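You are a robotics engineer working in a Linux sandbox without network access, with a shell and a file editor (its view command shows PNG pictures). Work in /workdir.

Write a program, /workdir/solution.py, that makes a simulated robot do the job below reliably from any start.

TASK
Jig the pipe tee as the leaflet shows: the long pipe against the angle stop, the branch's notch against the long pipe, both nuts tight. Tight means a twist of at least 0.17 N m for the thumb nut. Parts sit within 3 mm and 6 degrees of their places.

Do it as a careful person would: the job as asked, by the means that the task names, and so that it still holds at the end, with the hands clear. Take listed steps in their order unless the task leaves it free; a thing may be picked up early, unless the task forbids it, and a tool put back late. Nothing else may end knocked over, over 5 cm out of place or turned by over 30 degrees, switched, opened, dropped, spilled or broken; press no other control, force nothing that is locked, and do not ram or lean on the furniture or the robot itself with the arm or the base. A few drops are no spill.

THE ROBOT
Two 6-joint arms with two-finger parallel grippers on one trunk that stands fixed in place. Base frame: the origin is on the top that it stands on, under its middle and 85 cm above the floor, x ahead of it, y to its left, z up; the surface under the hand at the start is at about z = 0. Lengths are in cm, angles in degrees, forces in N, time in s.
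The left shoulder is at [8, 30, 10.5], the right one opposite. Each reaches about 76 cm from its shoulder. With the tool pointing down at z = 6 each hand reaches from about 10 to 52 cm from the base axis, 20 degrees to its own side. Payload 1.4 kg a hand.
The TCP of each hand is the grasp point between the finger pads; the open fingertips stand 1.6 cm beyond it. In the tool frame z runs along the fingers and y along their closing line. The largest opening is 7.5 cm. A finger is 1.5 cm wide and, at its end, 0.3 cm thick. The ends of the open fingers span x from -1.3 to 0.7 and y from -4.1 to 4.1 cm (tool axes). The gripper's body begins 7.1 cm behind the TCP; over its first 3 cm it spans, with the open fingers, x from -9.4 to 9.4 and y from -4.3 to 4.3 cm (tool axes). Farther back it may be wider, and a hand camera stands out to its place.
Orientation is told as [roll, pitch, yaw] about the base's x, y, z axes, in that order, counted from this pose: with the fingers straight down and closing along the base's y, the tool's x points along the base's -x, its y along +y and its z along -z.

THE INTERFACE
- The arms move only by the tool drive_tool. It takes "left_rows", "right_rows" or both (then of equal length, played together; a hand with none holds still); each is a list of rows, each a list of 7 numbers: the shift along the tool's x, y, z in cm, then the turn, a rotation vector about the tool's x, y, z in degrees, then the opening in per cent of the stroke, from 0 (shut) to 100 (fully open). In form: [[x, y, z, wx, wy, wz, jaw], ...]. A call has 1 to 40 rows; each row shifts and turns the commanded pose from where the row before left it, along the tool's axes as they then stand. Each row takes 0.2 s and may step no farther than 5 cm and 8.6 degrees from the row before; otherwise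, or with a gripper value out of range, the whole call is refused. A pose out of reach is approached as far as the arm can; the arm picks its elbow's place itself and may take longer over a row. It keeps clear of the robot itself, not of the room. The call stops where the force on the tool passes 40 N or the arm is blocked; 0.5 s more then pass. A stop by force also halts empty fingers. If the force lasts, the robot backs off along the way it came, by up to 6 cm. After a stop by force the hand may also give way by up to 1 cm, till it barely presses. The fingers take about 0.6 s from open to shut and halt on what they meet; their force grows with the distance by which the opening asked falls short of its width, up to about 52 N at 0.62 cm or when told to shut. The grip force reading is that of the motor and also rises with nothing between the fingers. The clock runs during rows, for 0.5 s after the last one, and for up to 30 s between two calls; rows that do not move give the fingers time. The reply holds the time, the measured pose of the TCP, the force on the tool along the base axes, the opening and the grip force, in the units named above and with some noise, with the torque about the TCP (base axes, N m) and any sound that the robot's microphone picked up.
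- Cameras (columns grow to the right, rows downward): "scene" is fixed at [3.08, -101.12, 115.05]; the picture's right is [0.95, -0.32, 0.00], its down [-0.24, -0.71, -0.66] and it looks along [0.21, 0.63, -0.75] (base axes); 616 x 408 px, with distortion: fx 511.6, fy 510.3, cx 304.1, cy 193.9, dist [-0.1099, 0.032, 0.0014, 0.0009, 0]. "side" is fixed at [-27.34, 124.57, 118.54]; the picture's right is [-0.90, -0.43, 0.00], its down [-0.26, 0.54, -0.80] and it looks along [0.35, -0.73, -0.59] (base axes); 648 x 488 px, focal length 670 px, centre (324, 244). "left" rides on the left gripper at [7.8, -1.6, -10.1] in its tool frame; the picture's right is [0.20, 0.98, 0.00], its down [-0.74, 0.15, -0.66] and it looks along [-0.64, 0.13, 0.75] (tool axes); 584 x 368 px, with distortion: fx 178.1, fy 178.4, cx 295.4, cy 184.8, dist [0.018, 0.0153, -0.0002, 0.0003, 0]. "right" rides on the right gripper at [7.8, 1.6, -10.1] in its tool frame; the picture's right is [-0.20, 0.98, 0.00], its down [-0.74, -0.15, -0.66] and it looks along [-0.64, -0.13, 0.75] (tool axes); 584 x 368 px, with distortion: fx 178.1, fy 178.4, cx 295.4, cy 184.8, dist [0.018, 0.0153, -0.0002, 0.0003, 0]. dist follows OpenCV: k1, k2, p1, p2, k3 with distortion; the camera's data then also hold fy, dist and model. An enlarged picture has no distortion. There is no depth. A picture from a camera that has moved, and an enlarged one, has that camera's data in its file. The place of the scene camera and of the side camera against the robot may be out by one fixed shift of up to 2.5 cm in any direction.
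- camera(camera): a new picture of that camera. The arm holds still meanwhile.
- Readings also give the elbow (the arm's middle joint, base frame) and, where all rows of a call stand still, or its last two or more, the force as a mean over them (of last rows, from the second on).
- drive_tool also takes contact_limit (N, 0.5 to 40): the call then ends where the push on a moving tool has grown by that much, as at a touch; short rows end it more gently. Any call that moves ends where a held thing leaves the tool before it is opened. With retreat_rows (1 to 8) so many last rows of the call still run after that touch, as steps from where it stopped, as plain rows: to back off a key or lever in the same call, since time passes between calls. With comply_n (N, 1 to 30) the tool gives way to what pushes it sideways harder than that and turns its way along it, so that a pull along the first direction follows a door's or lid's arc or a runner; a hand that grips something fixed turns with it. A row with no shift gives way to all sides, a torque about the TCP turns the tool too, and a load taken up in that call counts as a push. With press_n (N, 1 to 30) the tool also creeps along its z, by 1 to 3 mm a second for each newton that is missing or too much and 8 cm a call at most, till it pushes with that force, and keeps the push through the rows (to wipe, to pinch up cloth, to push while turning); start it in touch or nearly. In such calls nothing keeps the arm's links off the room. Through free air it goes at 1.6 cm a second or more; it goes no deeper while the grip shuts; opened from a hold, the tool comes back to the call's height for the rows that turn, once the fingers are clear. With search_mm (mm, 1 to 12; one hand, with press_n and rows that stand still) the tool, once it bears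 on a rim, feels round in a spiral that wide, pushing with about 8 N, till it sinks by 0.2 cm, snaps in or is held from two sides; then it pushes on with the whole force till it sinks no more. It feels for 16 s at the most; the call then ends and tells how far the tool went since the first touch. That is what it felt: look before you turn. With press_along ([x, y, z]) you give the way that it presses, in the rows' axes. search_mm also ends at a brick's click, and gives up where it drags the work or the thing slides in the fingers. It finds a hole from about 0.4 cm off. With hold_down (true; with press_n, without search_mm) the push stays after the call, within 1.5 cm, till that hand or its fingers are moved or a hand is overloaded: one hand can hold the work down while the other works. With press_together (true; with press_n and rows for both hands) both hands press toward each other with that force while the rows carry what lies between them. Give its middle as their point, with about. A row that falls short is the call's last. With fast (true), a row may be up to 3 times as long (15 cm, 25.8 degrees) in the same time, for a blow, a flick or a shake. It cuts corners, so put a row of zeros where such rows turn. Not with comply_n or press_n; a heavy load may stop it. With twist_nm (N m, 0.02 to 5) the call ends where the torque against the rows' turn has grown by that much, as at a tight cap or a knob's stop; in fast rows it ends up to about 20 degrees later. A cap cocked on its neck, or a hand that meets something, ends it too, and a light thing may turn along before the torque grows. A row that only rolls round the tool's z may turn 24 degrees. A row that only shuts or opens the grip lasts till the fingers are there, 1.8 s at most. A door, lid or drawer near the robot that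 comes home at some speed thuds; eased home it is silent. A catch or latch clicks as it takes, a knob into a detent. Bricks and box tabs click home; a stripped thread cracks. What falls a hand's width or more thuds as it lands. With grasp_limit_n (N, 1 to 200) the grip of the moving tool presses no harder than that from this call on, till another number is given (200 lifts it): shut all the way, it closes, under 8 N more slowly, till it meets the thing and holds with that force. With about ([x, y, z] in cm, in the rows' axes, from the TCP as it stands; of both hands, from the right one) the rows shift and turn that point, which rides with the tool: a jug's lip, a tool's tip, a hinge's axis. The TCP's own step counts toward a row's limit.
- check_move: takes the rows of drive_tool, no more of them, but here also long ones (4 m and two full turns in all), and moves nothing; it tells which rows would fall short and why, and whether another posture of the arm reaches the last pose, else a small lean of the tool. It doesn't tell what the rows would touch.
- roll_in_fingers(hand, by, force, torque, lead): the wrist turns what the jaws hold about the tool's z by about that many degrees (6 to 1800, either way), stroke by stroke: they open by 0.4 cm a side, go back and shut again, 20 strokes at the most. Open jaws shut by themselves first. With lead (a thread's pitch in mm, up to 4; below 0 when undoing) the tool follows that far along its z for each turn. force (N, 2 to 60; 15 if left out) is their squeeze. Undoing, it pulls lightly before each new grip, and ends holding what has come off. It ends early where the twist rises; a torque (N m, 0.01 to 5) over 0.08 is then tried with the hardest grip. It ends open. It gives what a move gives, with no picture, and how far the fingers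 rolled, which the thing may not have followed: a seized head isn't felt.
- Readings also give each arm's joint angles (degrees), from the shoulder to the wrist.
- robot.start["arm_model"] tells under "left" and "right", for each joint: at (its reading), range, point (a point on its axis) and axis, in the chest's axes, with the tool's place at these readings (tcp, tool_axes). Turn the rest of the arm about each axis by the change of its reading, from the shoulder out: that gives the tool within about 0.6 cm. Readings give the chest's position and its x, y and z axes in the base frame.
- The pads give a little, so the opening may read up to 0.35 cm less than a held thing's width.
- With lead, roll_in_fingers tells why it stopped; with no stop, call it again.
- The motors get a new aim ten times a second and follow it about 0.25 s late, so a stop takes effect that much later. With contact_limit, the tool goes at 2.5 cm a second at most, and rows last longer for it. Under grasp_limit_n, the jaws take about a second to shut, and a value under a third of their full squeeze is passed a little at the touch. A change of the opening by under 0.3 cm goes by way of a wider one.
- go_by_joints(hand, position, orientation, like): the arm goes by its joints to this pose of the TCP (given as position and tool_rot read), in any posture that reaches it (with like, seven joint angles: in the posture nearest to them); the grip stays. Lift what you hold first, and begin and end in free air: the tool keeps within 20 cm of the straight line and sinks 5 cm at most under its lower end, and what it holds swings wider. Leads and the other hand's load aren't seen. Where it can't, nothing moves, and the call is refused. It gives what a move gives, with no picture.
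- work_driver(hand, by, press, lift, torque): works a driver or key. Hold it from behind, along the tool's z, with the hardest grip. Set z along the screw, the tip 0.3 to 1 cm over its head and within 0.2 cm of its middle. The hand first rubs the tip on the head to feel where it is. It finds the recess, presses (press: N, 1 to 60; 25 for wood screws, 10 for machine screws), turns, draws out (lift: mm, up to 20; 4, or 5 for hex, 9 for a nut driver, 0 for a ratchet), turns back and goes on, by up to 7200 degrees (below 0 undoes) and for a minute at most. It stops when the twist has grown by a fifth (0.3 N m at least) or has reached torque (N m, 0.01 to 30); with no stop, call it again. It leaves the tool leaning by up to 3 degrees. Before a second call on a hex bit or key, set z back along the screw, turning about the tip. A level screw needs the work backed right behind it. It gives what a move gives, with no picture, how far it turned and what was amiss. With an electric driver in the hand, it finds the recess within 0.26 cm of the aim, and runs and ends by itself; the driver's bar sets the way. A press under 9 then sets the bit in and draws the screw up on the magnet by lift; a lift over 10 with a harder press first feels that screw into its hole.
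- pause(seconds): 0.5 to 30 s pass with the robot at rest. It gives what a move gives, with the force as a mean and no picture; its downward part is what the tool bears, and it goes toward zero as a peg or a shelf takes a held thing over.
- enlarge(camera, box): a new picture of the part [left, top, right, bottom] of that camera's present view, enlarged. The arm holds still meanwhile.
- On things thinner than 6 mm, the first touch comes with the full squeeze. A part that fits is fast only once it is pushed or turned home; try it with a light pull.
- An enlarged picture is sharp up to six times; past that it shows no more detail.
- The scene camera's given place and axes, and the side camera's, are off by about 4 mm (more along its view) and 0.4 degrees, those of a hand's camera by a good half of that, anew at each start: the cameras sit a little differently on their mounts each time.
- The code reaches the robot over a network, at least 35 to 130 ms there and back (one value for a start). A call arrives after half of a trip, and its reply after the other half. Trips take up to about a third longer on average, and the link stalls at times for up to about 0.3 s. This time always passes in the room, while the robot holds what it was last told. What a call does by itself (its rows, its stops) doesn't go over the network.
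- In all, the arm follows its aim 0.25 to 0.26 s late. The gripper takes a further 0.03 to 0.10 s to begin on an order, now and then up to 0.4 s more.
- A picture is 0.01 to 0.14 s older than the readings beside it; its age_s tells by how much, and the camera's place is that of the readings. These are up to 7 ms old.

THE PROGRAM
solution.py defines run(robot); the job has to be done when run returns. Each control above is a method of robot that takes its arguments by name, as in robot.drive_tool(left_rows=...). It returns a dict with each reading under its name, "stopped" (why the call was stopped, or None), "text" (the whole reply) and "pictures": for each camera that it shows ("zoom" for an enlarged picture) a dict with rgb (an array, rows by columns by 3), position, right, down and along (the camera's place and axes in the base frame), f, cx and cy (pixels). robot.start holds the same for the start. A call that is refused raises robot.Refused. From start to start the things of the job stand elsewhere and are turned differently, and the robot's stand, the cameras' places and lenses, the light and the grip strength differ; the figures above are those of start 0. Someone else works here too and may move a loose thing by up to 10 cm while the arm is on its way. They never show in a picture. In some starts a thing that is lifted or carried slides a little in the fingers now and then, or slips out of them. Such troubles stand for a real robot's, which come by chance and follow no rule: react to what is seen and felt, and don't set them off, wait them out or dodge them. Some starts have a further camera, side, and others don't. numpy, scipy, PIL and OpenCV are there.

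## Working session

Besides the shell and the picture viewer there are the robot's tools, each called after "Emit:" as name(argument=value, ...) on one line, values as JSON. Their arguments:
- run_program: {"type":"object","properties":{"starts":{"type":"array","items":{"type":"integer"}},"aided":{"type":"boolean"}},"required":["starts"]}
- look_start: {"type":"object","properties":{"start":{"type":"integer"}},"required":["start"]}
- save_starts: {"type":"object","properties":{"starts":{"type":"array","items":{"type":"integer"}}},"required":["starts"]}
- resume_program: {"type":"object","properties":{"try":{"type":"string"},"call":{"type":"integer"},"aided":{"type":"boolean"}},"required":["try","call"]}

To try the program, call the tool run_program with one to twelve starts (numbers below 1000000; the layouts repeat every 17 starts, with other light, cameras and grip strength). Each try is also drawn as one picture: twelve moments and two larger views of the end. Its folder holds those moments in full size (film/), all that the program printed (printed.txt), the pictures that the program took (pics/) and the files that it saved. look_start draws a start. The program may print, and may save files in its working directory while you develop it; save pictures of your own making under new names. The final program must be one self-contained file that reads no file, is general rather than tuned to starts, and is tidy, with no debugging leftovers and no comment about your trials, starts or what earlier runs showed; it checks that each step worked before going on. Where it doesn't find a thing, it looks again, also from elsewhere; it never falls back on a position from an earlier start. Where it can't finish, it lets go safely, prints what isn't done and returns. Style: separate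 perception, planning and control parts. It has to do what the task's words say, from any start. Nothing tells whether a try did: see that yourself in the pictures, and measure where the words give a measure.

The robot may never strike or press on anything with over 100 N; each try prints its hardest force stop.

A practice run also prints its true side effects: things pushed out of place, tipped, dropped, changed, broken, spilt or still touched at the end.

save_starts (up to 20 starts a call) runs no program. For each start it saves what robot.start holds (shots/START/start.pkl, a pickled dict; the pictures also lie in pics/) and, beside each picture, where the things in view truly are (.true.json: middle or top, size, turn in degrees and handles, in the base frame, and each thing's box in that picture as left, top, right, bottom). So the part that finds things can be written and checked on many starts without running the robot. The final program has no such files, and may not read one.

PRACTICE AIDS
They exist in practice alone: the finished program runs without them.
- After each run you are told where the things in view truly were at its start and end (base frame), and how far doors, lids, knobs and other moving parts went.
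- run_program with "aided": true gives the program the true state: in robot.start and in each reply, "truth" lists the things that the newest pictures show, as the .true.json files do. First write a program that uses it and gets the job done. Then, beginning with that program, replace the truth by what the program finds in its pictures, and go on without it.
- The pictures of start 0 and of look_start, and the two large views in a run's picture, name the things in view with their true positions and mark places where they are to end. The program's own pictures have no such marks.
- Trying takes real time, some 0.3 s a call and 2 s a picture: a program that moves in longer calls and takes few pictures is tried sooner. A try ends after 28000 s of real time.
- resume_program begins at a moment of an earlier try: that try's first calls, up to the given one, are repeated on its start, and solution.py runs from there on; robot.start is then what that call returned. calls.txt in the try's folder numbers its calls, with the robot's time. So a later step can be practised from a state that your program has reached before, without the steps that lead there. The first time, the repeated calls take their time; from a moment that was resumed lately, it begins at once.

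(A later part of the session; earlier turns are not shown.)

```bash
cd /workdir; cat src/e_calibration.py src/f_search.py
```

```text
class Calibration:
    """Where an arm's tool and camera truly are for given readings, as learnt from its pictures of the plate.

    The unknowns: each joint's offset and its give under load, the camera's seat on the hand, and the arm's stand.
    """

    SIGMAS = np.r_[[3 * DEG] * 6, np.array([0.01, 0.3, 0.3, 0.6, 0.6, 0.01]) * DEG,
                   [0.2] * 3, [0.25 * DEG] * 3, 3.0, 3.0, 1.0, [0.3 * DEG] * 3]
    UNEXPLAINED = np.linalg.inv(prior_information((0.04, 0.04, 0.04, 0.12, 0.12, 0.12)))

    def __init__(self, kinematics):
        self.kinematics = kinematics
        self.values = np.zeros(len(self.SIGMAS))
        self.sightings = []
        self.local = np.eye(4)  # what the latest picture adds for poses near it

    def stand(self, values):
        base = frame(position=self.kinematics.base)
        return nudge(base, values[18:]) @ inverse(base)

    @property
    def base(self):
        return apply(self.stand(self.values), self.kinematics.base)

    @property
    def camera_seat(self):
        return nudge(np.eye(4), self.values[12:18])

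    def bend(self, joints, load):
        return self.values[:6] + self.values[6:12] * self.kinematics.torques(joints, load)

    def tool(self, joints, load):
        return self.local @ self.stand(self.values) @ self.kinematics.forward(joints + self.bend(joints, load))

    def joints(self, tools, load):
        """The joint readings that put the tool at these poses, and the degrees that each leaves to a limit."""
        true, reached = self.kinematics.solve(inverse(self.local @ self.stand(self.values)) @ tools)
        joints = true - self.bend(true - self.values[:6], load)
        return joints, np.where(reached, self.kinematics.margin(joints), -90.0)

    def learn(self, joints, load, seen, information):
        """Take in a sighting: the pose that the plate's picture gives for the tool with the camera's seat."""
        spread = np.linalg.inv(information + prior_information((3, 3, 3, 10, 10, 10)))
        weight = np.linalg.cholesky(np.linalg.inv(spread + self.UNEXPLAINED)).T
        self.sightings.append((joints, self.kinematics.torques(joints, load), seen, weight))
        readings, torques, poses, weights = (np.array(column) for column in zip(*self.sightings))

        def misses(scaled):
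            values = scaled * self.SIGMAS
            tools = self.stand(values) @ self.kinematics.forward(readings + values[:6] + values[6:12] * torques)
            return (weights @ difference(poses, tools @ nudge(np.eye(4), values[12:18]))[..., None])[..., 0]

        scaled = self.values / self.SIGMAS
        for turn in range(3):
            miss = misses(scaled)
            trust = (1 + (turn > 0) * np.sum(miss ** 2, 1, keepdims=True) / 40) ** -0.5
            slopes = np.array([((misses(scaled + 1e-4 * e) - miss) * trust).ravel() / 1e-4 for e in np.eye(len(scaled))])
            scaled -= np.linalg.solve(slopes @ slopes.T + np.eye(len(scaled)), slopes @ (miss * trust).ravel() + scaled)
        self.values, self.local = scaled * self.SIGMAS, np.eye(4)
        model = self.tool(joints, load) @ self.camera_seat
        rest = self.UNEXPLAINED @ np.linalg.solve(self.UNEXPLAINED + spread, difference(seen, model))
        self.local = nudge(model, rest) @ inverse(model)


class Map:
    """A level grid on which pictures are laid out as seen from above."""

    def __init__(self, low, high, z, cell):
        xs, ys = (np.arange(a, b, cell) for a, b in zip(low[:2], high[:2]))
        self.cell, self.points = cell, np.stack(np.meshgrid(xs, ys, [z], indexing="ij"), -1)[:, :, 0]

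    def kernel(self, reach):
        """The offsets (x, y, 0) of the cells around a cell."""
        steps = self.cell * np.arange(-int(reach / self.cell), int(reach / self.cell) + 1)
        return np.stack(np.meshgrid(steps, steps, [0], indexing="ij"), -1)[:, :, 0]

    def best(self, scores):
        index = np.unravel_index(np.argmax(scores), scores.shape)
        return scores[index], self.points[index]


def correlate(image, kernel):
    return cv2.filter2D(image.astype(np.float32), -1, kernel.astype(np.float32), borderType=cv2.BORDER_CONSTANT)


def guess_plate(view, low, high, yaws):
    """The best match (score, pose) for the plate's pattern of dark holes, with its middle within the bounds."""
    chart = Map(np.subtract(low, 20), np.add(high, 20), PLATE_HEIGHT, 0.3)
    bright, seen = view.sample("bright", chart.points)
    around = cv2.morphologyEx(bright, cv2.MORPH_CLOSE, cv2.getStructuringElement(cv2.MORPH_ELLIPSE, (9, 9)))
    spots = ramp(cv2.blur(around - bright, (3, 3)), 0.2, 0.7) * ramp(around, -1.7, -1.2) * seen
    spots = cv2.GaussianBlur(cv2.dilate(spots, np.ones((2, 2))), (0, 0), 1.0) - cv2.blur(spots, (17, 17))
    grid = lattice(PITCH * (np.arange(6) - 2.5), PITCH * (np.arange(8) - 3.5), [0])
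    weights = np.where(np.all(np.abs(grid) < (10, 15, 1), 1), 1.0, -0.5)
    within = np.all((chart.points[..., :2] >= low[:2]) & (chart.points[..., :2] <= high[:2]), -1)
    best = (-np.inf, None)
    for yaw in yaws:
        kernel = np.zeros((151, 151))
        kernel[tuple(np.round(apply(spin(Z, yaw), grid)[:, :2] / chart.cell + 75).astype(int).T)] = weights
        score, point = chart.best(correlate(spots, kernel) * within)
        if score > best[0]:
            best = (score, moved(spin(Z, yaw), point))
    return best


def plate_guesses(view, tool, leans, low, high, yaws):
    """Poses at which the plate may appear to a hand's camera that leans by so many degrees, the likeliest first."""
    guesses = []
    for lean in lattice(leans, leans, [0]):
        error = swung(np.eye(4), tool[:3, 3], rot(lean * DEG))
        score, pose = guess_plate(view.placed(error @ view.pose), low, high, yaws)
        guesses.append((score, inverse(error) @ pose))
    return [pose for score, pose in sorted(guesses, key=lambda guess: -guess[0])]


def fit_plate(view, plate, tool, hiders=(), afresh=False):
    """Where the plate appears to a hand's camera; afresh, with no trust in the camera's pose."""
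    starts, reaches = [plate], (0.5, 0.2, 0.1)
    if afresh:
        yaws = np.arctan2(plate[1, 0], plate[0, 0]) / DEG + np.arange(-6, 7, 3)
        starts = plate_guesses(view, tool, np.arange(-7.5, 8, 3), plate[:2, 3] - 7, plate[:2, 3] + 7, yaws)[:5]
        reaches = (1.2, 0.8, 0.5, 0.25, 0.1)
    prior = prior_information((0.8, 0.8, 0.8, 3, 3, 3))
    fits = [fit_shape([view], PLATE, start, "bright", prior, reaches, tool[:3, 3], hiders) for start in starts]
    return max(fits, key=lambda fit: fit.support)


def find_plate(view, tool):
    """Roughly the plate's pose, but for a half turn, if it is anywhere in the view of a hand's camera."""
    ahead = view.on_level(view.centre * [1, 0.6], PLATE_HEIGHT)[:2]
    guess = plate_guesses(view, tool, (-4, 0, 4), ahead - 30, ahead + 30, np.arange(0, 180, 4))[0]
    fit = fit_plate(view, levelled(guess, PLATE_HEIGHT), tool, afresh=True)
    note("found", fit.support, fit.count, fit.pose[:3, 3], fit.pose[:3, 0])
    return levelled(fit.pose, PLATE_HEIGHT) if fit.support > 0.55 and fit.count > 300 else None


def orient_plate(views, plate):
    """The plate's pose or that half a turn from it, whichever has the studs where the views show them."""
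    prior = prior_information((0.05, 0.05, 0.05, 0.2, 0.2, 0.2))
    supports = [fit_shape(views, PLATE_MARKS, pose, "bright", prior, (0.2,)).support for pose in plate @ HALF_TURNS]
    note("orient", supports)
    return plate @ HALF_TURNS[np.argmax(supports)]


def find_boards(views, low, high):
    """The poses of the wooden boards that the views show within the bounds."""
    chart = Map(low, high, 1.8, 0.5)
    total, wood = 1e-3, 0.0
    for view in views:
        share, seen = view.sample("wood", chart.points)
        weight = seen / norm(chart.points - view.eye) ** 2 * 400
        total, wood = total + weight, wood + weight * (share + 0.4 * view.sample("steel", chart.points)[0] - 0.5)
    wood /= np.maximum(total, 0.2)
    boards, offsets = [], chart.kernel(18)
    while len(boards) < 3:
        guesses = []
        for yaw in range(0, 180, 4):
            inside = np.all(np.abs(apply(spin(Z, -yaw), offsets)) < (10, 13, 1), -1)
            score, point = chart.best(correlate(wood, inside / inside.sum()))
            guesses.append((score, moved(spin(Z, yaw), point)))
        score, pose = max(guesses, key=lambda guess: guess[0])
        if score < 0.08:
            break
        close = sorted(views, key=lambda view: -view.in_sight(apply(pose, BOARD.points)).sum() / norm(view.eye - pose[:3, 3]))
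        prior = prior_information((2.5, 2.5, 0.3, 0.01, 0.01, 8))
        fits = [fit_shape(close[:6], BOARD, pose @ spin(Z, yaw), "wood", prior, (3.0, 2.0, 1.2, 0.6, 0.3))
                for yaw in (0, -10, 10, 90)]
        note("board", score, [round(fit.support, 2) for fit in fits])
        boards.append(max(fits, key=lambda fit: fit.support).pose)
        wood[np.all(np.abs(apply(inverse(boards[-1]), chart.points)) < (12, 15, 5), -1)] = -0.5
    return boards


class Hull:
    """For each colour and each cell of a block of space, how well the views agree that the cell has that colour."""

    CELL, HEIGHT, PAD = 0.5, 11.0, 30

    def __init__(self, views, low, high, colours, slabs):
        axes = [np.arange(a, b, self.CELL) for a, b in zip((*low[:2], 0.25), (*high[:2], self.HEIGHT))]
        grid = np.stack(np.meshgrid(*axes, indexing="ij"), -1).astype(np.float32)
        self.origin = grid[0, 0, 0]
        total, sums = np.zeros(grid.shape[:3]), {colour: np.zeros(grid.shape[:3]) for colour in colours}
        low_down = grid[:, :, :int(PLATE_HEIGHT / self.CELL)]
        for view in views:
            pixels, depth = view.project(grid.reshape(len(grid), -1, 3))
            weight = (view.read(view.free(), pixels) * (depth > 2)).reshape(total.shape)
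            weight *= np.maximum(view.eye[2] - grid[..., 2], 0) * 400 / norm(grid - view.eye) ** 3
            shown = weight[:, :, :low_down.shape[2]]
            for slab in slabs:
                near = (shown > 0) & np.all((low_down > slab.low - 5) & (low_down < slab.high + [5, 5, 0]), -1)
                shown[near] *= ~slab.blocks(view.eye, low_down[near], -0.2)
            total += weight
            for colour in colours:
                sums[colour] += weight * view.read(view.colour(colour), pixels).reshape(total.shape)
        self.shares = {colour: (sums[colour] / (total + 0.15)).astype(np.float32) ** 2 for colour in colours}

    def guesses(self, kind):
        """Poses at which a part of this kind fills its colour's cells, with their scores, the best first."""
        share = self.shares[kind.colour]
        stands_out = ndimage.gaussian_filter(share, 1.0) - ndimage.gaussian_filter(share, 4.0)
        cells = np.argwhere(stands_out > max(0.03, np.partition(stands_out.ravel(), -5000)[-5000]))
        if not len(cells):
            return np.zeros(0), np.zeros((0, 4, 4))
        padded = np.pad(share, self.PAD)
        strides = np.array(padded.strides) // padded.itemsize
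        anchor, points, weights = kind.shape.probes
        scores, poses = [], []
        for turn in kind.attitudes:
            offsets = np.round(apply(turn, points - anchor) / self.CELL).astype(int) @ strides
            score = padded.ravel()[((cells + self.PAD) @ strides)[:, None] + offsets] @ weights
            tried = moved(turn, self.origin + cells * self.CELL - apply(turn, anchor))
            lowest = tried[:, 2, 3] + apply(turn, kind.shape.corners)[:, 2].min()
            score *= (lowest > -0.5) * (1 - 0.6 * ramp(lowest, 3.5, 7))
            best = np.argsort(-score)[:200]
            scores.append(score[best])
            poses.append(tried[best])
        scores, poses = np.concatenate(scores), np.concatenate(poses)
        order = np.argsort(-scores)
        return scores[order], poses[order]


def colour_fill(view, kind, pose, hiders):
    """How much of a part's picture has the part's colour."""
    core = apply(pose, kind.shape.core)
    core = core[view.in_sight(core, hiders)]
    return view.sample(kind.colour, core)[0].mean() if len(core) else 0.0


def best_views(views, kind, pose, hiders, count=4):
    """The views that show a part best."""
    core = apply(pose, kind.shape.core[:40])
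    merits = [view.in_sight(core, hiders).mean() ** 2 * (view.eye - core[0])[2] / norm(view.eye - core[0]) ** 2
              for view in views]
    return [views[i] for i in np.argsort(merits)[::-1][:count] if merits[i] > 0.15 * max(merits)]


def examine(views, kind, pose, hiders):
    """Fit a part near a guessed pose to several views; gives how convincing that is, and the pose."""
    if not views:
        return 0.0, pose
    pivot = apply(pose, kind.middle)
    prior = prior_information((0.6, 0.6, 0.4, 4, 4, 8)) + kind.stiffness(pose)
    pose = fit_shape(views, kind.shape, pose, kind.colour, prior, (0.9, 0.6, 0.4), pivot, hiders).pose
    prior = prior_information((0.15, 0.15, 0.15, 1, 1, 1))
    fits = [fit_shape([view], kind.shape, pose, kind.colour, prior, (0.35, 0.15), pivot, hiders) for view in views]
    merits = [fit.support * (0.5 + 0.5 * colour_fill(view, kind, fit.pose, hiders)) for fit, view in zip(fits, views)]
    counts = np.array([fit.count for fit in fits])
    return counts @ merits / max(counts.sum(), 0.6 * len(kind.shape.points)), pose


def find_parts(views, hull, kind, count, scene):
    """Up to so many parts of a kind that the scene does not hold yet, and the places of doubtful ones."""
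    scores, poses = hull.guesses(kind)
    middles, found, doubtful = apply(poses, kind.middle), [], []

    def vacant(poses):
        core = apply(poses, kind.shape.core[:30])
        taken = [solid for part in scene.parts + [part for _, part in found] for solid in part.solids()]
        return ~overlap(core, scene.slabs(), -0.4) & ~overlap(core, taken, 0.4)

    left = scores > 0.06
    for _ in range(count + 3):
        left[left] = vacant(poses[left])
        if not left.any() or sum(merit > 0.6 for merit, _ in found) >= count:
            break
        first = np.argmax(left)
        near = norm(middles - middles[first]) < 2.5
        hiders = nearby(scene.slabs() + scene.uprights(), middles[first], 16)
        chosen, tried = best_views(views, kind, poses[first], hiders), []
        for rest in kind.rests:
            rivals = left & near & (scores > 0.7 * scores[first]) & (poses[:, 2, :3] @ rest[2, :3] > 0.999)
            for _ in range(3):
                if rivals.any():
                    guess = poses[np.argmax(rivals)]
                    merit, pose = examine(chosen, kind, guess, hiders)
                    tried.append((merit * vacant(pose), pose))
                    rivals[rivals] = np.minimum(*(kind.unlike(poses[rivals], one) for one in (guess, pose))) > 1.3
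        merit, pose = max(tried, key=lambda item: item[0])
        note("guess", kind, scores[first], np.array([t[0] for t in tried]).max().round(2), apply(pose, kind.middle))
        if merit > 0.42:
            found.append((merit, Part(kind, pose)))
        else:
            doubtful.append(middles[first])
        left &= ~near
    return [part for _, part in sorted(found, key=lambda item: -item[0])[:count]], doubtful


def follow(view, kind, pose, starts, prior, pivot, hiders):
    """Fit a part that is believed to be at a pose to one view, trying the other starts if it is not quite there."""
    close, wide = (0.35, 0.2, 0.1), (0.9, 0.55, 0.3, 0.15, 0.1)
    best = first = None
    for start, reaches in [(pose, close), (pose, wide)] + [(start, wide) for start in starts]:
        fit = fit_shape([view], kind.shape, start, kind.colour, prior + kind.stiffness(start, False), reaches, pivot, hiders)
        first = first or fit
        merit = fit.support * (0.5 + 0.5 * colour_fill(view, kind, fit.pose, hiders))
        merit *= min(fit.count / max(0.9 * first.count, 25), 1)
        if best is None or merit > best[0] + (0.02 if start is pose else 0.06):
            best = (merit, fit.pose, fit)
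        if best[0] > 0.6 and reaches is wide or best[0] > 0.45 and kind.is_pipe:
            break
    note("part", "%.2f" % best[0], kind, view, pose, best[2])
    return best[:2]


def follow_loose(view, scene, part):
    """How convincingly a view shows a part that lies near its last place, and its pose."""
    hiders = nearby(scene.slabs() + scene.uprights(part), part.middle, 16)
    pose = part.kind.laid_flat(part.pose)
    starts = [moved(pose, offset) for offset in ring(1.2, 0, count=4)]
    return follow(view, part.kind, pose, starts, prior_information((0.8, 0.8, 0.2, 0.7, 0.7, 8)), part.middle, hiders)


def follow_held(view, scene, part, tool, hold):
    """How convincingly a view shows a part in the fingers, where it may have slid, and its pose."""
    slides = [spin(Y, angle) for angle in (-28, -14, 14, 28)] + [shift(x=-1), shift(x=1), shift(z=0.8)]
    prior = prior_information((0.3, 0.12, 0.2, 0.7, 4, 0.7), tool)
    hiders = nearby(scene.slabs() + scene.uprights(part), tool[:3, 3], 16)
    return follow(view, part.kind, tool @ hold, [tool @ slide @ hold for slide in slides], prior, tool[:3, 3], hiders)


def study_pipe(views, scene, part):
    """How convincingly views of its ends show a pipe, and its pose, trying a notch at either end and at every roll."""
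    kind, hiders = part.kind, nearby(scene.slabs() + scene.uprights(part), part.middle, 22)
    turns = spin(X, [0, 180])[:, None] @ spin(Z, np.arange(0, 180, 30)) if kind is BRANCH else np.eye(4)
    pose = scene.settled(part)
    prior = prior_information((0.6, 0.6, 0.15, 0.7, 0.7, 4))
    prior += prior_information((99, 99, 99, 999, 999, 0.01), pose)
    free = np.kron([[0, 0], [0, 1]], np.outer(pose[:3, 2], pose[:3, 2]))
    prior = (np.eye(6) - free) @ prior @ (np.eye(6) - free) + free / (15 * DEG) ** 2 + kind.stiffness(pose)
    fits = [fit_shape(views, kind.shape, pose @ shift(z=along) @ turn, kind.colour, prior, (0.7, 0.4, 0.2, 0.1), hiders=hiders)
            for turn in turns.reshape(-1, 4, 4) for along in (-1.2, -0.6, 0, 0.6, 1.2)]
    best = max(fits, key=lambda fit: fit.support)
    note("study", kind, views, part.pose, best, fits)
    return best.support, best.pose
```

```bash
cd /workdir; cat src/g_planning.py src/h_routes.py
```

```text
# ============================================================================
# Planning
# ============================================================================

def aimed(base, positions, tilt, roll=0.0, lean=0.0):
    """Tool poses that face away from an arm's base: tilted outward, leant sideways, rolled (degrees)."""
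    positions = np.asarray(positions, float)
    heading = np.arctan2(positions[..., 1] - base[1], positions[..., 0] - base[0])
    turn = rotations(Z, heading) @ rotations(Y, -tilt * DEG) @ rotations(X, lean * DEG) @ rotations(Z, roll * DEG)
    return frame(turn @ TOOL_DOWN, positions)


def stepped(start, goal, stride):
    """Tool poses on the straight way to a goal, one for each row of a move."""
    twist = difference(goal, start)
    count = int(np.ceil(max(norm(twist[:3]) / stride, norm(twist[3:]) / (7 * DEG), 1e-3)))
    return [nudge(start, twist * (i + 1) / count) for i in range(count)]


class Space:
    """The room that one arm has to move in."""

    ROOMY = 2.0              # more clearance than this makes no difference
    UNKNOWN_HEIGHT = 7.5     # loose things that have not been seen are taken to be lower than this
    FURNITURE_HEIGHT = 22.0  # and so is whatever stands close around the work area
    BORDER = 6.0             # how far the hand may stick out of the work area

    def __init__(self, scene, arm, without=None):
        self.arm = arm
        self.solids = scene.slabs() + scene.uprights(without or arm.held) + arm.obstacles(not without)
        known = [slab.corners for slab in scene.slabs()] + [[part.middle for part in scene.parts]]
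        known += [ring(12, 0, *one.calibration.base[:2]) for one in (arm, arm.partner)]
        self.bounds = ConvexHull(np.concatenate([points for points in known if len(points)])[:, :2]).equations

    def clearance(self, points, allowance):
        """For each row of points, the least room that any has beyond its allowance."""
        flat = points.reshape(-1, 3)
        room = np.minimum(flat[:, 2], self.ROOMY + 1)
        low, high = flat.min(0) - self.ROOMY - 1, flat.max(0) + self.ROOMY + 1
        for solid in self.solids:
            if np.all(solid.low < high) and np.all(solid.high > low):
                near = np.nonzero(flat[:, 2] < solid.high[2] + self.ROOMY + 1)[0]
                for axis in (1, 0):
                    along = flat[near, axis]
                    near = near[(along > solid.low[axis] - self.ROOMY - 1) & (along < solid.high[axis] + self.ROOMY + 1)]
                room[near] = np.minimum(room[near], solid.distance(flat[near]))
        return np.minimum((room.reshape(points.shape[:-1]) - allowance).min(-1), self.ROOMY)

    def excursion(self, points):
        """For each row of points, how far the low ones stick out of the area in which the job's things stand."""
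        beyond = (points[..., ::3, :2] @ self.bounds[:, :2].T + self.bounds[:, 2]).max(-1)
        return (beyond - 2 * np.maximum(points[..., ::3, 2] - self.FURNITURE_HEIGHT, 0)).max(-1)

    def arm_clearance(self, points, joints):
        """For each row of points, the room to the arm's own upper arm."""
        link = inverse(self.arm.shoulder(joints))
        local = points[..., ::3, :] @ np.swapaxes(link[..., :3, :3], -1, -2) + link[..., None, :3, 3]
        return self.arm.upper_arm.distance(local).min(-1) - 1.0

    def room(self, tools, joints):
        """For the hand as it is, with what it holds, at each pose: its clearance, lowest height and excursion."""
        points, allowance = self.arm.outline()
        points = apply(tools, points)
        clearance = np.minimum(self.clearance(points, allowance), self.arm_clearance(points, joints))
        return clearance, points[..., 2].min(-1), self.excursion(points)


def tucked(arm, heading):
    """Joint angles for the arm drawn in and facing a heading, with a wide view of the table before it."""
    base = arm.kinematics.base
    return arm.kinematics.solve(aimed(base, base + rot(heading * Z) @ [17, 0, 21.5], 20))[0]


def raised(arm, tool, height):
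    """Joint angles for the tool raised by a height, tilted outward as little as the wrist needs for that."""
    outward = unit((tool[:3, 3] - arm.calibration.base) * [1, 1, 0])
    top = moved(tool, height * Z)
    joints, margins = arm.solve(swung(top, top[:3, 3], rotations(np.cross(outward, Z), np.arange(0, 60, 2.5) * DEG)))
    return joints[np.argmax(np.minimum(margins, 3))]


def detours(arm, goal):
    """Lists of postures to go by on the way to a goal, the shortest ways first."""
    heights = (0, 3, 6, 10, 15)
    ups = [{height: [raised(arm, tool, height)] if height else [] for height in heights} for tool in (arm.tool, goal)]
    for first, last in sorted(itertools.product(heights, repeat=2), key=sum):
        yield ups[0][first] + ups[1][last]
    random = np.random.default_rng(0)
    for first, last in random.choice(heights[1:], (80, 2)):
        middle = (ups[0][first][0] + ups[1][last][0]) / 2 + random.normal(0, (15, 12, 12, 12, 8, 50)) * DEG
        if arm.kinematics.margin(middle) > 3:
            yield ups[0][first] + [middle] + ups[1][last]


def plan_path(space, end):
    """A row of tool poses from where the arm is to a posture that keeps clear of things, or the best that there is."""
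    arm = space.arm
    goal = arm.forward(end)
    best = (-np.inf, None)
    for detour in detours(arm, goal):
        corners = [arm.joints, *(arm.kinematics.eased(joints, 4) for joints in detour), end]
        legs = [np.linspace(a, b, 40, endpoint=False) for a, b in zip(corners, corners[1:])]
        joints = paced(arm, np.r_[np.concatenate(legs), [end]])
        tools = arm.forward(np.r_[joints[:1], arm.kinematics.eased(joints[1:], 2)])
        room, lowest, excursion = space.room(tools, joints)
        away = [tools[:, :3, 3] - tools[i, :3, 3] for i in (0, -1)]
        needed = np.min([room[i] - 0.15 + 0.2 * norm(offset) for i, offset in zip((0, -1), away)], 0)
        floor = np.min([lowest[i] - 1.0 + 0.8 * norm(offset[:, :2]) for i, offset in zip((0, -1), away)], 0)
        spare = min((room - np.minimum(needed, 1.6)).min(), (lowest - np.minimum(floor, space.UNKNOWN_HEIGHT)).min(),
                    (max(space.BORDER, excursion[0], excursion[-1]) + 1 - excursion.max()) / 3)
        if spare > best[0]:
            best = (spare, tools)
        if spare >= 0:
            break
    if best[0] < 0:  # DEV
        note("path", best[0], arm.tool[:3, 3], goal[:3, 3])  # DEV
    if best[0] < -1.0:
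        raise Trouble("no free path")
    return best[1]


def paced(arm, joints):
    """Postures along a dense path, one for each row of a move: within a row's limits, and slow at both ends."""
    tools = arm.forward(joints)
    distance, angle = gap(tools[1:], tools[:-1])
    rows = np.r_[0, np.cumsum(np.maximum(distance / 3.0, angle / 7.8) + 1e-6)]
    count = int(np.ceil(rows[-1])) + 2
    speeds = np.minimum(np.minimum(np.arange(count), np.arange(count)[::-1]) * 0.35 + 0.35, 1)
    marks = np.r_[0, np.cumsum(speeds)] * rows[-1] / speeds.sum()
    return np.stack([np.interp(marks, rows, column) for column in joints.T], -1)


def plan_views(space, targets, count, seed=0, heights=(13, 20), front=None):
    """Postures from which the hand's camera sees the target points well and from different sides, or from a front."""
    arm, random = space.arm, np.random.default_rng(seed)
    size = 2500 if front is None else 12000
    positions = targets.mean(0) + random.uniform(-24, 24, (size, 3))
    positions[:, 2] = random.uniform(*heights, size)
    tools = aimed(arm.calibration.base, positions, *random.uniform((-10, -100, -22), (35, 100, 22), (size, 3)).T)
    joints, margins = arm.solve(tools)
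    tools, joints = tools[margins > 5], joints[margins > 5]
    if not len(tools):
        return []
    cameras = tools @ arm.mount
    local = apply(inverse(cameras), targets)
    pixels = local[..., :2] / np.maximum(local[..., 2:], 0.05) * arm.view.focal + arm.view.centre
    height = cameras[:, None, 2, 3] - targets[:, 2]
    quality = arm.view.read(cv2.erode(arm.view.free(), np.ones((25, 25))), pixels) * (local[..., 2] > 2)
    quality = quality * np.sqrt(np.maximum(height, 0)) / norm(local) ** 1.5
    if front is not None:
        quality *= ramp(unit(cameras[:, None, :3, 3] - targets) @ unit(front), -0.3, 1) ** 4
    keep = np.argsort(-quality.sum(1))[:400]
    room, _, excursion = space.room(tools[keep], joints[keep])
    fits = (room > 1.5) & (excursion < space.BORDER - 2)
    joints, cameras, quality = (array[keep[fits]] for array in (joints, cameras, quality))
    if not len(joints):
        return []
    for row, link, camera in zip(quality, inverse(arm.shoulder(joints)), cameras):
        row *= ~arm.upper_arm.blocks(apply(link, camera[:3, 3]), apply(link, targets), 0.5)
    need, chosen = np.ones_like(quality), []
    for _ in range(count):
        best = np.argmax((quality * need).sum(1))
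        chosen.append(best)
        apart = (norm(cameras[:, :3, 3] - cameras[best, :3, 3]) / 16) ** 2 + (norm(joints - joints[best]) / 2.0) ** 2
        need *= 1 - ramp(quality[best], 0, 0.7 * quality.max()) * (0.35 + 0.65 * np.exp(-apart))[:, None]
    order, at = [], arm.joints
    while chosen:
        order.append(min(chosen, key=lambda i: np.abs(joints[i] - at).max()))
        chosen.remove(order[-1])
        at = joints[order[-1]]
    return list(joints[order])


def approach_line(tools):
    """The way along which open fingers leave a grasp: as nearly upward as their closing line allows."""
    closing = tools[..., :3, 1]
    return np.where(np.abs(closing[..., 2:]) < 0.7, unit(Z - closing * closing[..., 2:]), -tools[..., :3, 2])


class Spot:
    """A pose at which a part is taken up or put down, with a cost for each arm, each twin of the pose and each grasp.

    The costs tell at first only how well the arms reach; the room for the hand is checked where a route needs it.
    """

    SPARES = np.array([2.2, 1.4, 0.8, 0.5])  # by how much the fingers may open beyond the part's width
    SPARE_COSTS = {"take": np.array([0, 0.3, 1.0, 3.0]), "seat": np.array([0, 0, 0.1, 0.4])}

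    def __init__(self, spaces, kind, pose, grasps, rise=3.0, use="take", slide=np.zeros(3)):
        self.spaces, self.kind, self.rise, self.use, self.slide = spaces, kind, rise, use, slide
        self.poses, self.widths = pose @ kind.symmetries, grasps[1]
        self.tools = self.poses[:, None] @ grasps[0]
        self.costs = np.array([self.reach_costs(space.arm) for space in spaces])
        self.openings = np.zeros(self.costs.shape)
        self.least = self.costs.min(1)

    def reach_costs(self, arm):
        camera_height = self.tools[..., 2, :3] @ arm.mount[:3, 3]
        tried = (self.tools[..., 2, 2] < 0.05) & (camera_height > 1.0)
        tools = self.tools[tried]
        joints, margins = arm.solve(tools)
        margins[margins > 3] = np.minimum(margins[margins > 3], arm.solve(moved(tools[margins > 3], self.rise * Z))[1])
        tilt, stretch = np.arccos(np.minimum(-tools[:, 2, 2], 1)), norm(tools[:, :2, 3] - arm.calibration.base[:2])
        costs = np.full(tried.shape, np.inf)
        costs[tried] = np.where(margins > 3, (tilt / 0.9) ** 2 + 1.2 * ramp(margins, 12, 3) + 2.5 * ramp(stretch, 42, 62)
                                + 1.5 * ramp(camera_height[tried], 8, 1) + 2 * tools[:, 2, 1] ** 2, np.inf)
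        return costs

    def entry(self, arm, grasp):
        return arm, np.argmin(self.costs[arm, :, grasp]), grasp

    def check(self, arm, grasp):
        """Add the cost of tight room to a grasp and those next to it; tells whether that had been done before."""
        if self.openings[self.entry(arm, grasp)]:
            return True
        near = np.abs(np.arange(len(self.widths)) - grasp) < 6
        twins, grasps = np.nonzero(np.isfinite(self.costs[arm]) & (self.openings[arm] == 0) & near)
        space, tools = self.spaces[arm], self.tools[twins, grasps]
        ways = approach_line(tools)
        offsets = [0 * ways, 1.2 * ways, 3 * ways] + [-self.slide * share for share in (0.5, 1.2) if self.slide.any()]
        poses = np.stack([moved(tools, offset) for offset in offsets], 1)
        room, joints = np.zeros((len(tools), len(self.SPARES))), space.arm.solve(tools)[0]
        for i, spare in enumerate(self.SPARES):
            left = room.max(1) < 0.7
            points = GRIPPER.points(np.minimum(self.widths[grasps[left]] + spare, GRIPPER.STROKE))
            if left.any():
                points = points[:, None] @ np.swapaxes(poses[left, :, :3, :3], -1, -2) + poses[left, :, None, :3, 3]
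                room[left, i] = np.minimum(space.clearance(points, GRIPPER.allowance).min(1),
                                           space.arm_clearance(points[:, 0], joints[left]))
        costs = np.where(room > 0.1, 2.0 * ramp(room, 0.7, 0.1) ** 2 + self.SPARE_COSTS[self.use], np.inf)
        self.costs[arm, twins, grasps] += costs.min(1)
        self.openings[arm, twins, grasps] = self.widths[grasps] + self.SPARES[costs.argmin(1)]
        self.least = self.costs.min(1)
        return False


class Stance:
    """How an arm holds a part at a spot: the part's pose, the grasp, its width and the fingers' opening around it."""

    def __init__(self, spot, arm, grasp):
        entry = spot.entry(arm, grasp)
        self.arm, self.use, self.rise = spot.spaces[arm].arm, spot.use, spot.rise
        self.pose, self.opening, self.width = spot.poses[entry[1]], spot.openings[entry], spot.widths[grasp]
        self.grasp = inverse(self.pose) @ spot.tools[entry[1:]]


def staging_poses(scene, part, rests, count):
    """Poses on the plate at which a part stands clear of holes and of other things."""
    random, kind = np.random.default_rng(0), part.kind
    others = scene.uprights(part)
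    holes = np.array(HOLES + list(STUDS))
    poses = []
    for rest in rests:
        places = random.uniform((-9, -14, 0), (9, 14, 0), (4000, 3))
        local = moved(spin(Z, random.uniform(0, 360, len(places))), places) @ rest
        lowest = apply(rest, kind.shape.corners)[:, 2] < 0.05
        feet = apply(local, kind.shape.corners[lowest])[..., :2]
        firm = np.all(np.abs(feet) < (9.7, 14.7), (1, 2)) & (norm(feet[:, :, None] - holes).min((1, 2)) > 1.15)
        tried = scene.plate @ local[firm][:8 * count]
        room = np.min([solid.distance(apply(tried, kind.shape.skin[::3])).min(1) for solid in others], 0)
        poses += list(tried[room > 1.5][:count])
    return poses


def cheapest_route(sources, stages, seat, grasp_costs, most_legs):
    """The cheapest chain of (spot, arm, grasp), two for each carry, from one of the sources to the seat."""
    LEG = 3.0
    while True:
        first = np.array([spot.least for spot in sources])
        between = np.array([spot.least for spot in stages]).reshape((-1,) + seat.least.shape)
        onward = [seat.least + grasp_costs]  # for each way of holding the part: the cost of the rest of the way
        resting = [None]
        for _ in range(most_legs - 1 if stages else 0):
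            resting.append((between + onward[-1]).min((1, 2)) + LEG)
            onward.append((between + resting[-1][:, None, None]).min(0) + grasp_costs)
        totals = first + np.array(onward)[:, None]
        legs, source, *hold = np.unravel_index(np.argmin(totals), totals.shape)
        if not np.isfinite(totals.min()):
            return np.inf, []
        route = [(sources[source], *hold)]
        for leg in range(legs, 0, -1):
            stage = np.argmin(between[:, hold[0], hold[1]] + resting[leg])
            route.append((stages[stage], *hold))
            hold = np.unravel_index(np.argmin(between[stage] + onward[leg - 1]), seat.least.shape)
            route.append((stages[stage], *hold))
        route.append((seat, *hold))
        if all([spot.check(arm, grasp) for spot, arm, grasp in route]):
            return totals.min(), route


def plan_carry(arms, scene, part, step):
    """The cost of getting a part to its seat, and the stances at both ends of the first carry on that way."""
    kind, holder = part.kind, next((arm for arm in arms if arm.held is part), None)
    spaces = [Space(scene, arm, part) for arm in arms]
    grasps = kind.grasps
    if holder:
        actual = (inverse(holder.hold), holder.reading("opening"), 0.0)
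        grasps = [np.concatenate([column, [value]]) for column, value in zip(grasps, actual)]
    source = Spot(spaces, kind, scene.settled(part), grasps)
    if holder:
        source.costs[:], source.openings[:] = np.inf, GRIPPER.STROKE
        source.costs[arms.index(holder), 0, -1] = 0.0
        source.least = source.costs.min(1)
    seat = Spot(spaces, kind, scene.plate @ step.seat, grasps, step.entry + 2.0, "seat", scene.plate[:3, :3] @ step.slide)
    if holder:
        seat.costs[1 - arms.index(holder):][:1, :, -1] = np.inf
    cost, route = cheapest_route([source], [], seat, grasps[2], 1)
    stages = []
    if kind is BRANCH and cost > 6.0:  # its vee block is the one place where it can be left and taken anew
        rolled = scene.plate @ moved(step.seat, -1.1 * X) @ spin(Z, np.arange(0, 180, 15))
        cost, route = cheapest_route([source], [Spot(spaces, kind, pose, grasps) for pose in rolled], seat, grasps[2], 3)
    for enough, rests, count in ((6.0, kind.rests[:1], 60), (14.0, kind.rests[1:], 40), (np.inf, kind.rests, 150)):
        if cost >= enough and not kind.is_pipe:
            stages += [Spot(spaces, kind, pose, grasps) for pose in staging_poses(scene, part, rests, count)]
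            cost, route = cheapest_route([source], stages, seat, grasps[2], 3)
    note("route", kind, cost, [(spot.spaces[arm].arm.hand, spot.costs[spot.entry(arm, grasp)].round(1)) for spot, arm, grasp in route])
    return cost, [Stance(*entry) for entry in route[:2]]
```

```bash
cd /workdir; cat src/i_control.py src/j_skills.py
```

```text
# ============================================================================
# Control
# ============================================================================

class Link:
    """The robot's controls, with the latest readings."""

    def __init__(self, robot):
        self.robot, self.readings = robot, dict(robot.start)
        self.cameras = dict(robot.start["pictures"])

    def call(self, control, **arguments):
        try:
            reply = getattr(self.robot, control)(**arguments)
        except self.robot.Refused as refusal:
            raise Trouble(f"{control} was refused: {refusal}") from None
        self.readings.update(reply)
        return reply

    def picture(self, camera, pose=None, points=None):
        """A new picture; with points, enlarged to the part that shows them from the camera's pose."""
        first = self.cameras[camera]
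        size = np.array(first["rgb"].shape[1::-1])
        if points is not None:
            local = apply(inverse(told_pose(first) if pose is None else pose), points)
            local[:, 2] = np.maximum(local[:, 2], 0.3 * norm(local[:, :2]) + 0.1)
            distortion = np.array(first.get("dist", np.zeros(5)), float)
            pixels = cv2.projectPoints(local, np.zeros(3), np.zeros(3), camera_matrix(first), distortion)[0][:, 0]
            low, high = np.clip(pixels.min(0), 0, size), np.clip(pixels.max(0), 0, size)
            extent = size * np.clip(((high - low) / size).max(), 0.17, 1)
            if extent[0] < 0.85 * size[0]:
                corner = np.clip((low + high - extent) / 2, 0, size - extent)
                box_ = [int(value) for value in np.r_[corner, corner + extent]]
                return self.call("enlarge", camera=camera, box=box_)["pictures"]["zoom"]
        return self.call("camera", camera=camera)["pictures"][camera]


class Arm:
    """One arm with its hand and camera. Poses are true poses in the world frame."""

    def __init__(self, link, hand):
        start = link.readings
        self.link, self.hand = link, hand
        self.kinematics = Kinematics(start["arm_model"][hand], np.array(start["chest position"]))
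        self.calibration = Calibration(self.kinematics)
        self.mount = inverse(reading_pose(start, hand)) @ told_pose(link.cameras[hand])
        self.view = View(link.cameras[hand], self.mount, GRIPPER.solids(GRIPPER.STROKE))
        shoulder, elbow = self.kinematics.points[1:3]
        self.upper_arm = drum(4.5, -4, norm(elbow - shoulder) + 4).at(frame(turn_between(Z, elbow - shoulder), shoulder))
        self.jaw = GRIPPER.STROKE  # the opening that is asked for
        self.partner, self.parked = None, False
        self.held = self.hold = None  # the part in the fingers, and its pose in the tool's frame

    def reading(self, name):
        return np.array(self.link.readings[f"{self.hand}_{name}"])

    @property
    def load(self):
        return self.held.kind.mass if self.held else 0.0

    @property
    def joints(self):
        return self.kinematics.solve(reading_pose(self.link.readings, self.hand))[0]

    @property
    def tool(self):
        return self.forward(self.joints)

    @property
    def camera(self):
        return self.tool @ self.calibration.camera_seat @ self.mount

    def forward(self, joints):
        return self.calibration.tool(joints, self.load)

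    def shoulder(self, joints):
        """The displacement of the upper arm from the model's reference posture."""
        calibration = self.calibration
        return calibration.stand(calibration.values) @ self.kinematics.links(joints + calibration.values[:6])[1]

    def solve(self, tools):
        return self.calibration.joints(tools, self.load)

    def outline(self):
        """Points of the hand and of what it holds in the tool's frame, and the clearance that each needs."""
        if not self.held:
            return GRIPPER.points(self.jaw), GRIPPER.allowance
        skin = apply(self.hold, self.held.kind.shape.skin)
        return np.r_[GRIPPER.points(self.reading("opening")), skin], np.r_[GRIPPER.allowance, np.zeros(len(skin))]

    def obstacles(self, with_hand):
        """The robot's own solids that this hand has to keep clear of."""
        other = self.partner
        pillars = [drum(4.5, 0, 13, *self.calibration.base[:2]), drum(13, 0, 45, *other.calibration.base[:2])]
        trunk = apply(self.calibration.stand(self.calibration.values), np.zeros(3))[:2]
        pillars += [drum(5.5, 0, 10, *trunk), drum(2.5, 10, 45, *trunk)]
        return pillars + with_hand * [Solid(apply(other.tool, GRIPPER.points(GRIPPER.STROKE)[::7]))]

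    def drive(self, tools, **options):
        """Move through the poses, one row each; tells why the move was stopped, if it was."""
        readings = self.kinematics.forward(np.r_[[self.joints], self.solve(np.asarray(tools))[0]])
        steps = difference(inverse(readings[:-1]) @ readings[1:], np.eye(4)) / [1, 1, 1, DEG, DEG, DEG]
        rows = np.c_[steps, np.full(len(steps), 100 * self.jaw / GRIPPER.STROKE)].tolist()
        for first in range(0, len(rows), 40):
            stopped = self.link.call("drive_tool", **{self.hand + "_rows": rows[first:first + 40]}, **options)["stopped"]
            if stopped:
                return stopped
        return None

    def line(self, goal, stride=1.5, **options):
        """Move straight to the goal, by at most stride a row."""
        return self.drive(stepped(self.tool, goal, stride), **options)

    def heading(self, tool):
        x, y, _ = tool[:3, 3] - self.calibration.base
        return np.arctan2(y, x)

    def posture(self, tool):
        joints, margin = self.solve(tool)
        if margin < 0:
            raise Trouble(f"a pose is out of the {self.hand} arm's reach")
        return joints

    def park(self, scene):
        """Draw the arm in and turn it aside, out of the way of the other arm."""
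        if not self.parked:
            self.travel(scene, tucked(self, self.heading(self.tool)))
            self.travel(scene, tucked(self, np.sign(self.kinematics.base[1]) * 80 * DEG))
            self.parked = True

    def visit(self, scene, joints):
        """Take a posture in the work area, with the other arm out of the way."""
        self.partner.park(scene)
        if self.parked:
            self.parked = False
            self.travel(scene, tucked(self, self.heading(self.forward(joints))))
        self.travel(scene, joints)

    def travel(self, scene, joints):
        """Go to a posture through free air."""
        for _ in range(2):
            stopped = self.drive(plan_path(Space(scene, self), joints)[1:])
            distance, angle = gap(self.tool, self.forward(joints))
            if distance < 2 and angle < 5:
                return
        raise Trouble(f"the {self.hand} hand did not get to its goal ({stopped})")

    def still(self, count=1, **options):
        """Rows that leave the tool where it is; the options may press or search with it."""
        rows = [[0] * 6 + [100 * self.jaw / GRIPPER.STROKE]] * count
        return self.link.call("drive_tool", **{self.hand + "_rows": rows}, **options)

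    def open(self, opening):
        self.jaw = float(np.clip(opening, 0, GRIPPER.STROKE))
        self.still()

    def shut(self, force=50):
        """Shut the fingers; gives the width that they stop at."""
        self.jaw = 0.0
        self.still(grasp_limit_n=force)
        for _ in range(3):
            width = self.reading("opening")
            self.still(2)
            if abs(self.reading("opening") - width) < 0.04:
                break
        return self.reading("opening")

    def alight(self, goal, way=Z, tolerance=0.07):
        """Come to a pose exactly: always from the same side, so that the joints' friction leaves the same lag."""
        for turn in range(4):
            miss = difference(goal, self.tool)
            if norm(np.cross(miss[:3], way)) < tolerance and abs(miss[:3] @ way) < 0.25 and norm(miss[3:]) < 0.6 * DEG:
                break
            aim = nudge(goal, -0.35 * miss) if norm(miss[:3]) < 0.3 and turn else goal
            back = moved(aim, 0.8 * way)
            self.drive(stepped(self.tool, back, 1.0) + [back] + stepped(back, aim, 0.3))
            note("alight", difference(goal, self.tool) / [1, 1, 1, DEG, DEG, DEG])

    def feel(self, goal, force):
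        """Move slowly towards a goal until something firm is in the way; gives the distance that is left."""
        way = unit(goal[:3, 3] - self.tool[:3, 3])
        left = np.inf
        for _ in range(4):
            before, stopped = left, self.line(goal, 0.4, contact_limit=force)
            left = (goal[:3, 3] - self.tool[:3, 3]) @ way
            note("feel", "%.2f" % left, self.reading("contact_force"), bool(stopped))
            if not stopped or left < 0.1 or left > before - 0.12:
                break
        return left

    def look(self, points=None):
        picture = self.link.picture(self.hand, self.camera, points)
        hand = [solid.at(self.tool) for solid in GRIPPER.solids(self.reading("opening"))]
        return View(picture, self.camera, hand + [self.upper_arm.at(self.shoulder(self.joints))])

    def tour(self, scene, targets, count, seed=0, heights=(13, 20), front=None):
        """Take postures from which the hand's camera sees the targets, and give a view from each."""
        for joints in plan_views(Space(scene, self), targets, count, seed, heights, front):
            try:
                self.visit(scene, joints)
            except Trouble as trouble:
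                note("tour", trouble)
                continue
            yield self.look(targets)

    def sight_plate(self, scene, view):
        """Improve the calibration by a picture of the plate; gives the view with its camera's pose put right."""
        tool = self.tool @ self.calibration.camera_seat
        hiders = [solid for part in scene.parts if part is not self.held for solid in part.solids()]
        if self.held:
            hiders += [solid.at(self.tool @ self.hold) for solid in self.held.kind.shape.solids]
        known = len(self.calibration.sightings)
        fit = fit_plate(view, scene.plate, tool, hiders, afresh=known < 2)
        if fit.support < 0.65 and 2 <= known < 6:
            fit = fit_plate(view, scene.plate, tool, hiders, afresh=True)
        note("plate", self, view, fit)
        if fit.support < (0.6 if known < 6 else 0.45) or fit.count < (150 if known < 6 else 50):
            return None
        self.calibration.learn(self.joints, self.load, scene.plate @ inverse(fit.pose) @ tool, fit.information)
        return view.placed(self.camera)


class Handling:
    """Takes a part up and puts it down with one arm, by sight and by touch."""

    CONVINCING = 0.4

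    def __init__(self, arm, scene, part):
        self.arm, self.scene, self.part, self.kind = arm, scene, part, part.kind

    def locate(self, on_plate=False):
        """Look at the part where it lies."""
        arm, part = self.arm, self.part
        view = arm.look(self.kind.region(part.pose, 5.0 if on_plate else 2.0))
        view = on_plate and arm.sight_plate(self.scene, view) or view
        merit, pose = follow_loose(view, self.scene, part)
        if merit < self.CONVINCING:
            raise Lost(part)
        part.pose = pose

    def study(self):
        """Look at the ends of a pipe, which the views from close by do not show."""
        arm, part = self.arm, self.part
        views = []
        for side in (-1, 1):
            outward = side * part.pose[:3, 2]
            end = part.middle + (self.kind.shape.corners[:, 2].max() - 1.0) * outward
            for view in arm.tour(self.scene, end + lattice(*[(-2.2, 2.2)] * 3), 1, 0, (10, 19), outward + Z):
                if self.scene.slabs()[0].distance(part.middle) < 4:
                    arm.sight_plate(self.scene, arm.look(apply(self.scene.plate, PLATE.points)))
                views.append(view.placed(arm.camera))
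        merit, pose = study_pipe(views, self.scene, part)
        if merit < self.CONVINCING - 0.1:
            raise Lost(part)
        part.pose = pose

    def check_grip(self, width):
        self.part.pose = self.arm.tool @ self.arm.hold
        if self.arm.reading("opening") < width - 0.6:
            self.arm.held = None
            raise Lost(self.part)

    def regard(self, with_plate):
        """Look how the part sits in the fingers, and where the plate is from there."""
        arm = self.arm
        region = self.kind.region(arm.tool @ arm.hold, 1.0)
        if with_plate:
            region = np.r_[region, ring(7, PLATE_HEIGHT, *arm.tool[:2, 3], count=8)]
        view = arm.look(region)
        view = with_plate and arm.sight_plate(self.scene, view) or view
        merit, pose = follow_held(view, self.scene, self.part, arm.tool, arm.hold)
        if merit > self.CONVINCING - 0.1:
            arm.hold = inverse(arm.tool) @ pose
        self.part.pose = arm.tool @ arm.hold

    def standoff(self, grasp):
        """The shift that takes the fingertips from a grasp to just clear of the part."""
        tool = self.part.pose @ grasp
        way = approach_line(tool)
        reach = (apply(self.part.pose, self.kind.shape.corners) - apply(tool, GRIPPER.END * Z)) @ way
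        return min(reach.max() + 0.8, 4.5) * way

    def take(self, stance):
        arm, part = self.arm, self.part
        part.pose, part.step = self.kind.nearest(part.pose, stance.pose), None
        standoff = self.standoff(stance.grasp)
        arm.visit(self.scene, raised(arm, moved(part.pose @ stance.grasp, standoff), 2.5))
        arm.open(stance.opening)
        for _ in range(2):
            self.locate()
            distance, angle = gap(part.pose @ stance.grasp, stance.pose @ stance.grasp)
            if distance > 1.5 or angle > 12:
                raise Trouble(f"the {self.kind.name} lies otherwise than planned")
            arm.alight(moved(part.pose @ stance.grasp, standoff), unit(standoff), 0.1)
        if arm.feel(part.pose @ stance.grasp, 7) > 0.3:
            raise Trouble(f"the fingers met something on their way around the {self.kind.name}")
        note("at grasp", difference(part.pose @ stance.grasp, arm.tool) / [1, 1, 1, DEG, DEG, DEG])
        width = arm.shut()
        note("width", width, stance.width)
        if abs(width - stance.width) > 0.45:
            raise Trouble(f"the fingers did not close on the {self.kind.name} as they should")
        slid = apply(inverse(arm.tool) @ part.pose, stance.grasp[:3, 3])
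        arm.held, arm.hold = part, shift(slid[0], 0, slid[2]) @ inverse(stance.grasp)
        arm.line(moved(arm.tool, stance.rise * Z), 0.5)
        self.check_grip(stance.width)
        self.regard(False)

    def hover(self, goal, height, width):
        """Bring the held part exactly over a pose."""
        arm, above = self.arm, moved(goal, height * Z)
        arm.visit(self.scene, raised(arm, above @ inverse(arm.hold), 1.8))
        for turn in range(4):
            self.check_grip(width)
            self.regard(True)
            miss = difference(above, self.part.pose)
            note("hover", miss / [1, 1, 1, DEG, DEG, DEG])
            if turn and norm(miss[:2]) < 0.1 and norm(miss[3:]) < 1.0 * DEG:
                return
            if arm.solve(above @ inverse(arm.hold))[1] < 1:
                raise Trouble(f"the {self.kind.name} has slid too far in the fingers")
            arm.alight(above @ inverse(arm.hold))

    def lower(self, goal, beyond=0.35):
        """Lower the held part to a pose and a little beyond; gives its height over the pose when it bears."""
        arm = self.arm
        arm.feel(moved(arm.tool, ((goal - arm.tool @ arm.hold)[2, 3] - beyond) * Z), 7)
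        return (arm.tool @ arm.hold - goal)[2, 3]

    def insert(self, goal):
        """Lower the held part into its holes, feeling round for them if it lands on their rims."""
        arm = self.arm
        height = self.lower(goal)
        note("lowered", height)
        if height > 0.3:
            reply = arm.still(2, press_n=12, search_mm=4, press_along=list(-arm.tool[2, :3]))
            note("search", [line for line in reply["text"].split("\n") if "since" in line])
            height = (arm.tool @ arm.hold - goal)[2, 3]
            note("searched", height)
        if height > 0.3:
            raise Trouble(f"the {self.kind.name} does not go home")

    def slide(self, goal, way):
        """Slide the held pipe along its vee blocks until it touches."""
        arm = self.arm
        arm.line(moved(arm.tool, 0.25 * Z), 0.15)
        for turn in range(5):
            left = (goal - arm.tool @ arm.hold)[:3, 3] @ way
            stopped = arm.line(moved(arm.tool, (max(left, 0) + 0.5) * way), 0.3, contact_limit=3 + 5 * self.kind.mass)
            now = (goal - arm.tool @ arm.hold)[:3, 3] @ way
            note("slide", "%.2f %.2f" % (left, now), bool(stopped), arm.reading("contact_force"), (arm.tool @ arm.hold - goal)[2, 3])
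            if now > left - 0.1 or now < -self.kind.mass * 2:
                break
        self.lower(goal, 0.2)

    def release(self, opening):
        arm, part = self.arm, self.part
        part.pose = arm.tool @ arm.hold
        standoff = self.standoff(inverse(arm.hold))
        arm.open(opening)
        arm.still(2)
        arm.held = None
        arm.line(moved(arm.tool, standoff), 0.6)

    def put(self, stance, step):
        """Put the held part down on its way, or seat it for a step."""
        arm, part = self.arm, self.part
        if stance.use == "take":
            self.hover(stance.pose, 0.6, stance.width)
            if self.lower(stance.pose) > 0.4:
                raise Trouble(f"the {self.kind.name} met something on its way down")
        else:
            slide = self.scene.plate[:3, :3] @ step.slide
            self.hover(moved(stance.pose, -slide), step.entry + 0.5, stance.width)
            self.insert(moved(stance.pose, -slide))
            if slide.any():
                self.slide(stance.pose, unit(slide))
        self.release(stance.opening)
        if self.kind.is_pipe:
            self.study()
        else:
            self.locate(True)
        miss = difference(stance.pose, part.pose)
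        note("put", miss / [1, 1, 1, DEG, DEG, DEG])
        if stance.use == "seat":
            if norm(miss[:2]) > 0.25 or abs(miss[2]) > 0.3 or norm(miss[3:]) > 4 * DEG:
                raise Trouble(f"{step.name} does not sit right")
            part.step = step
```

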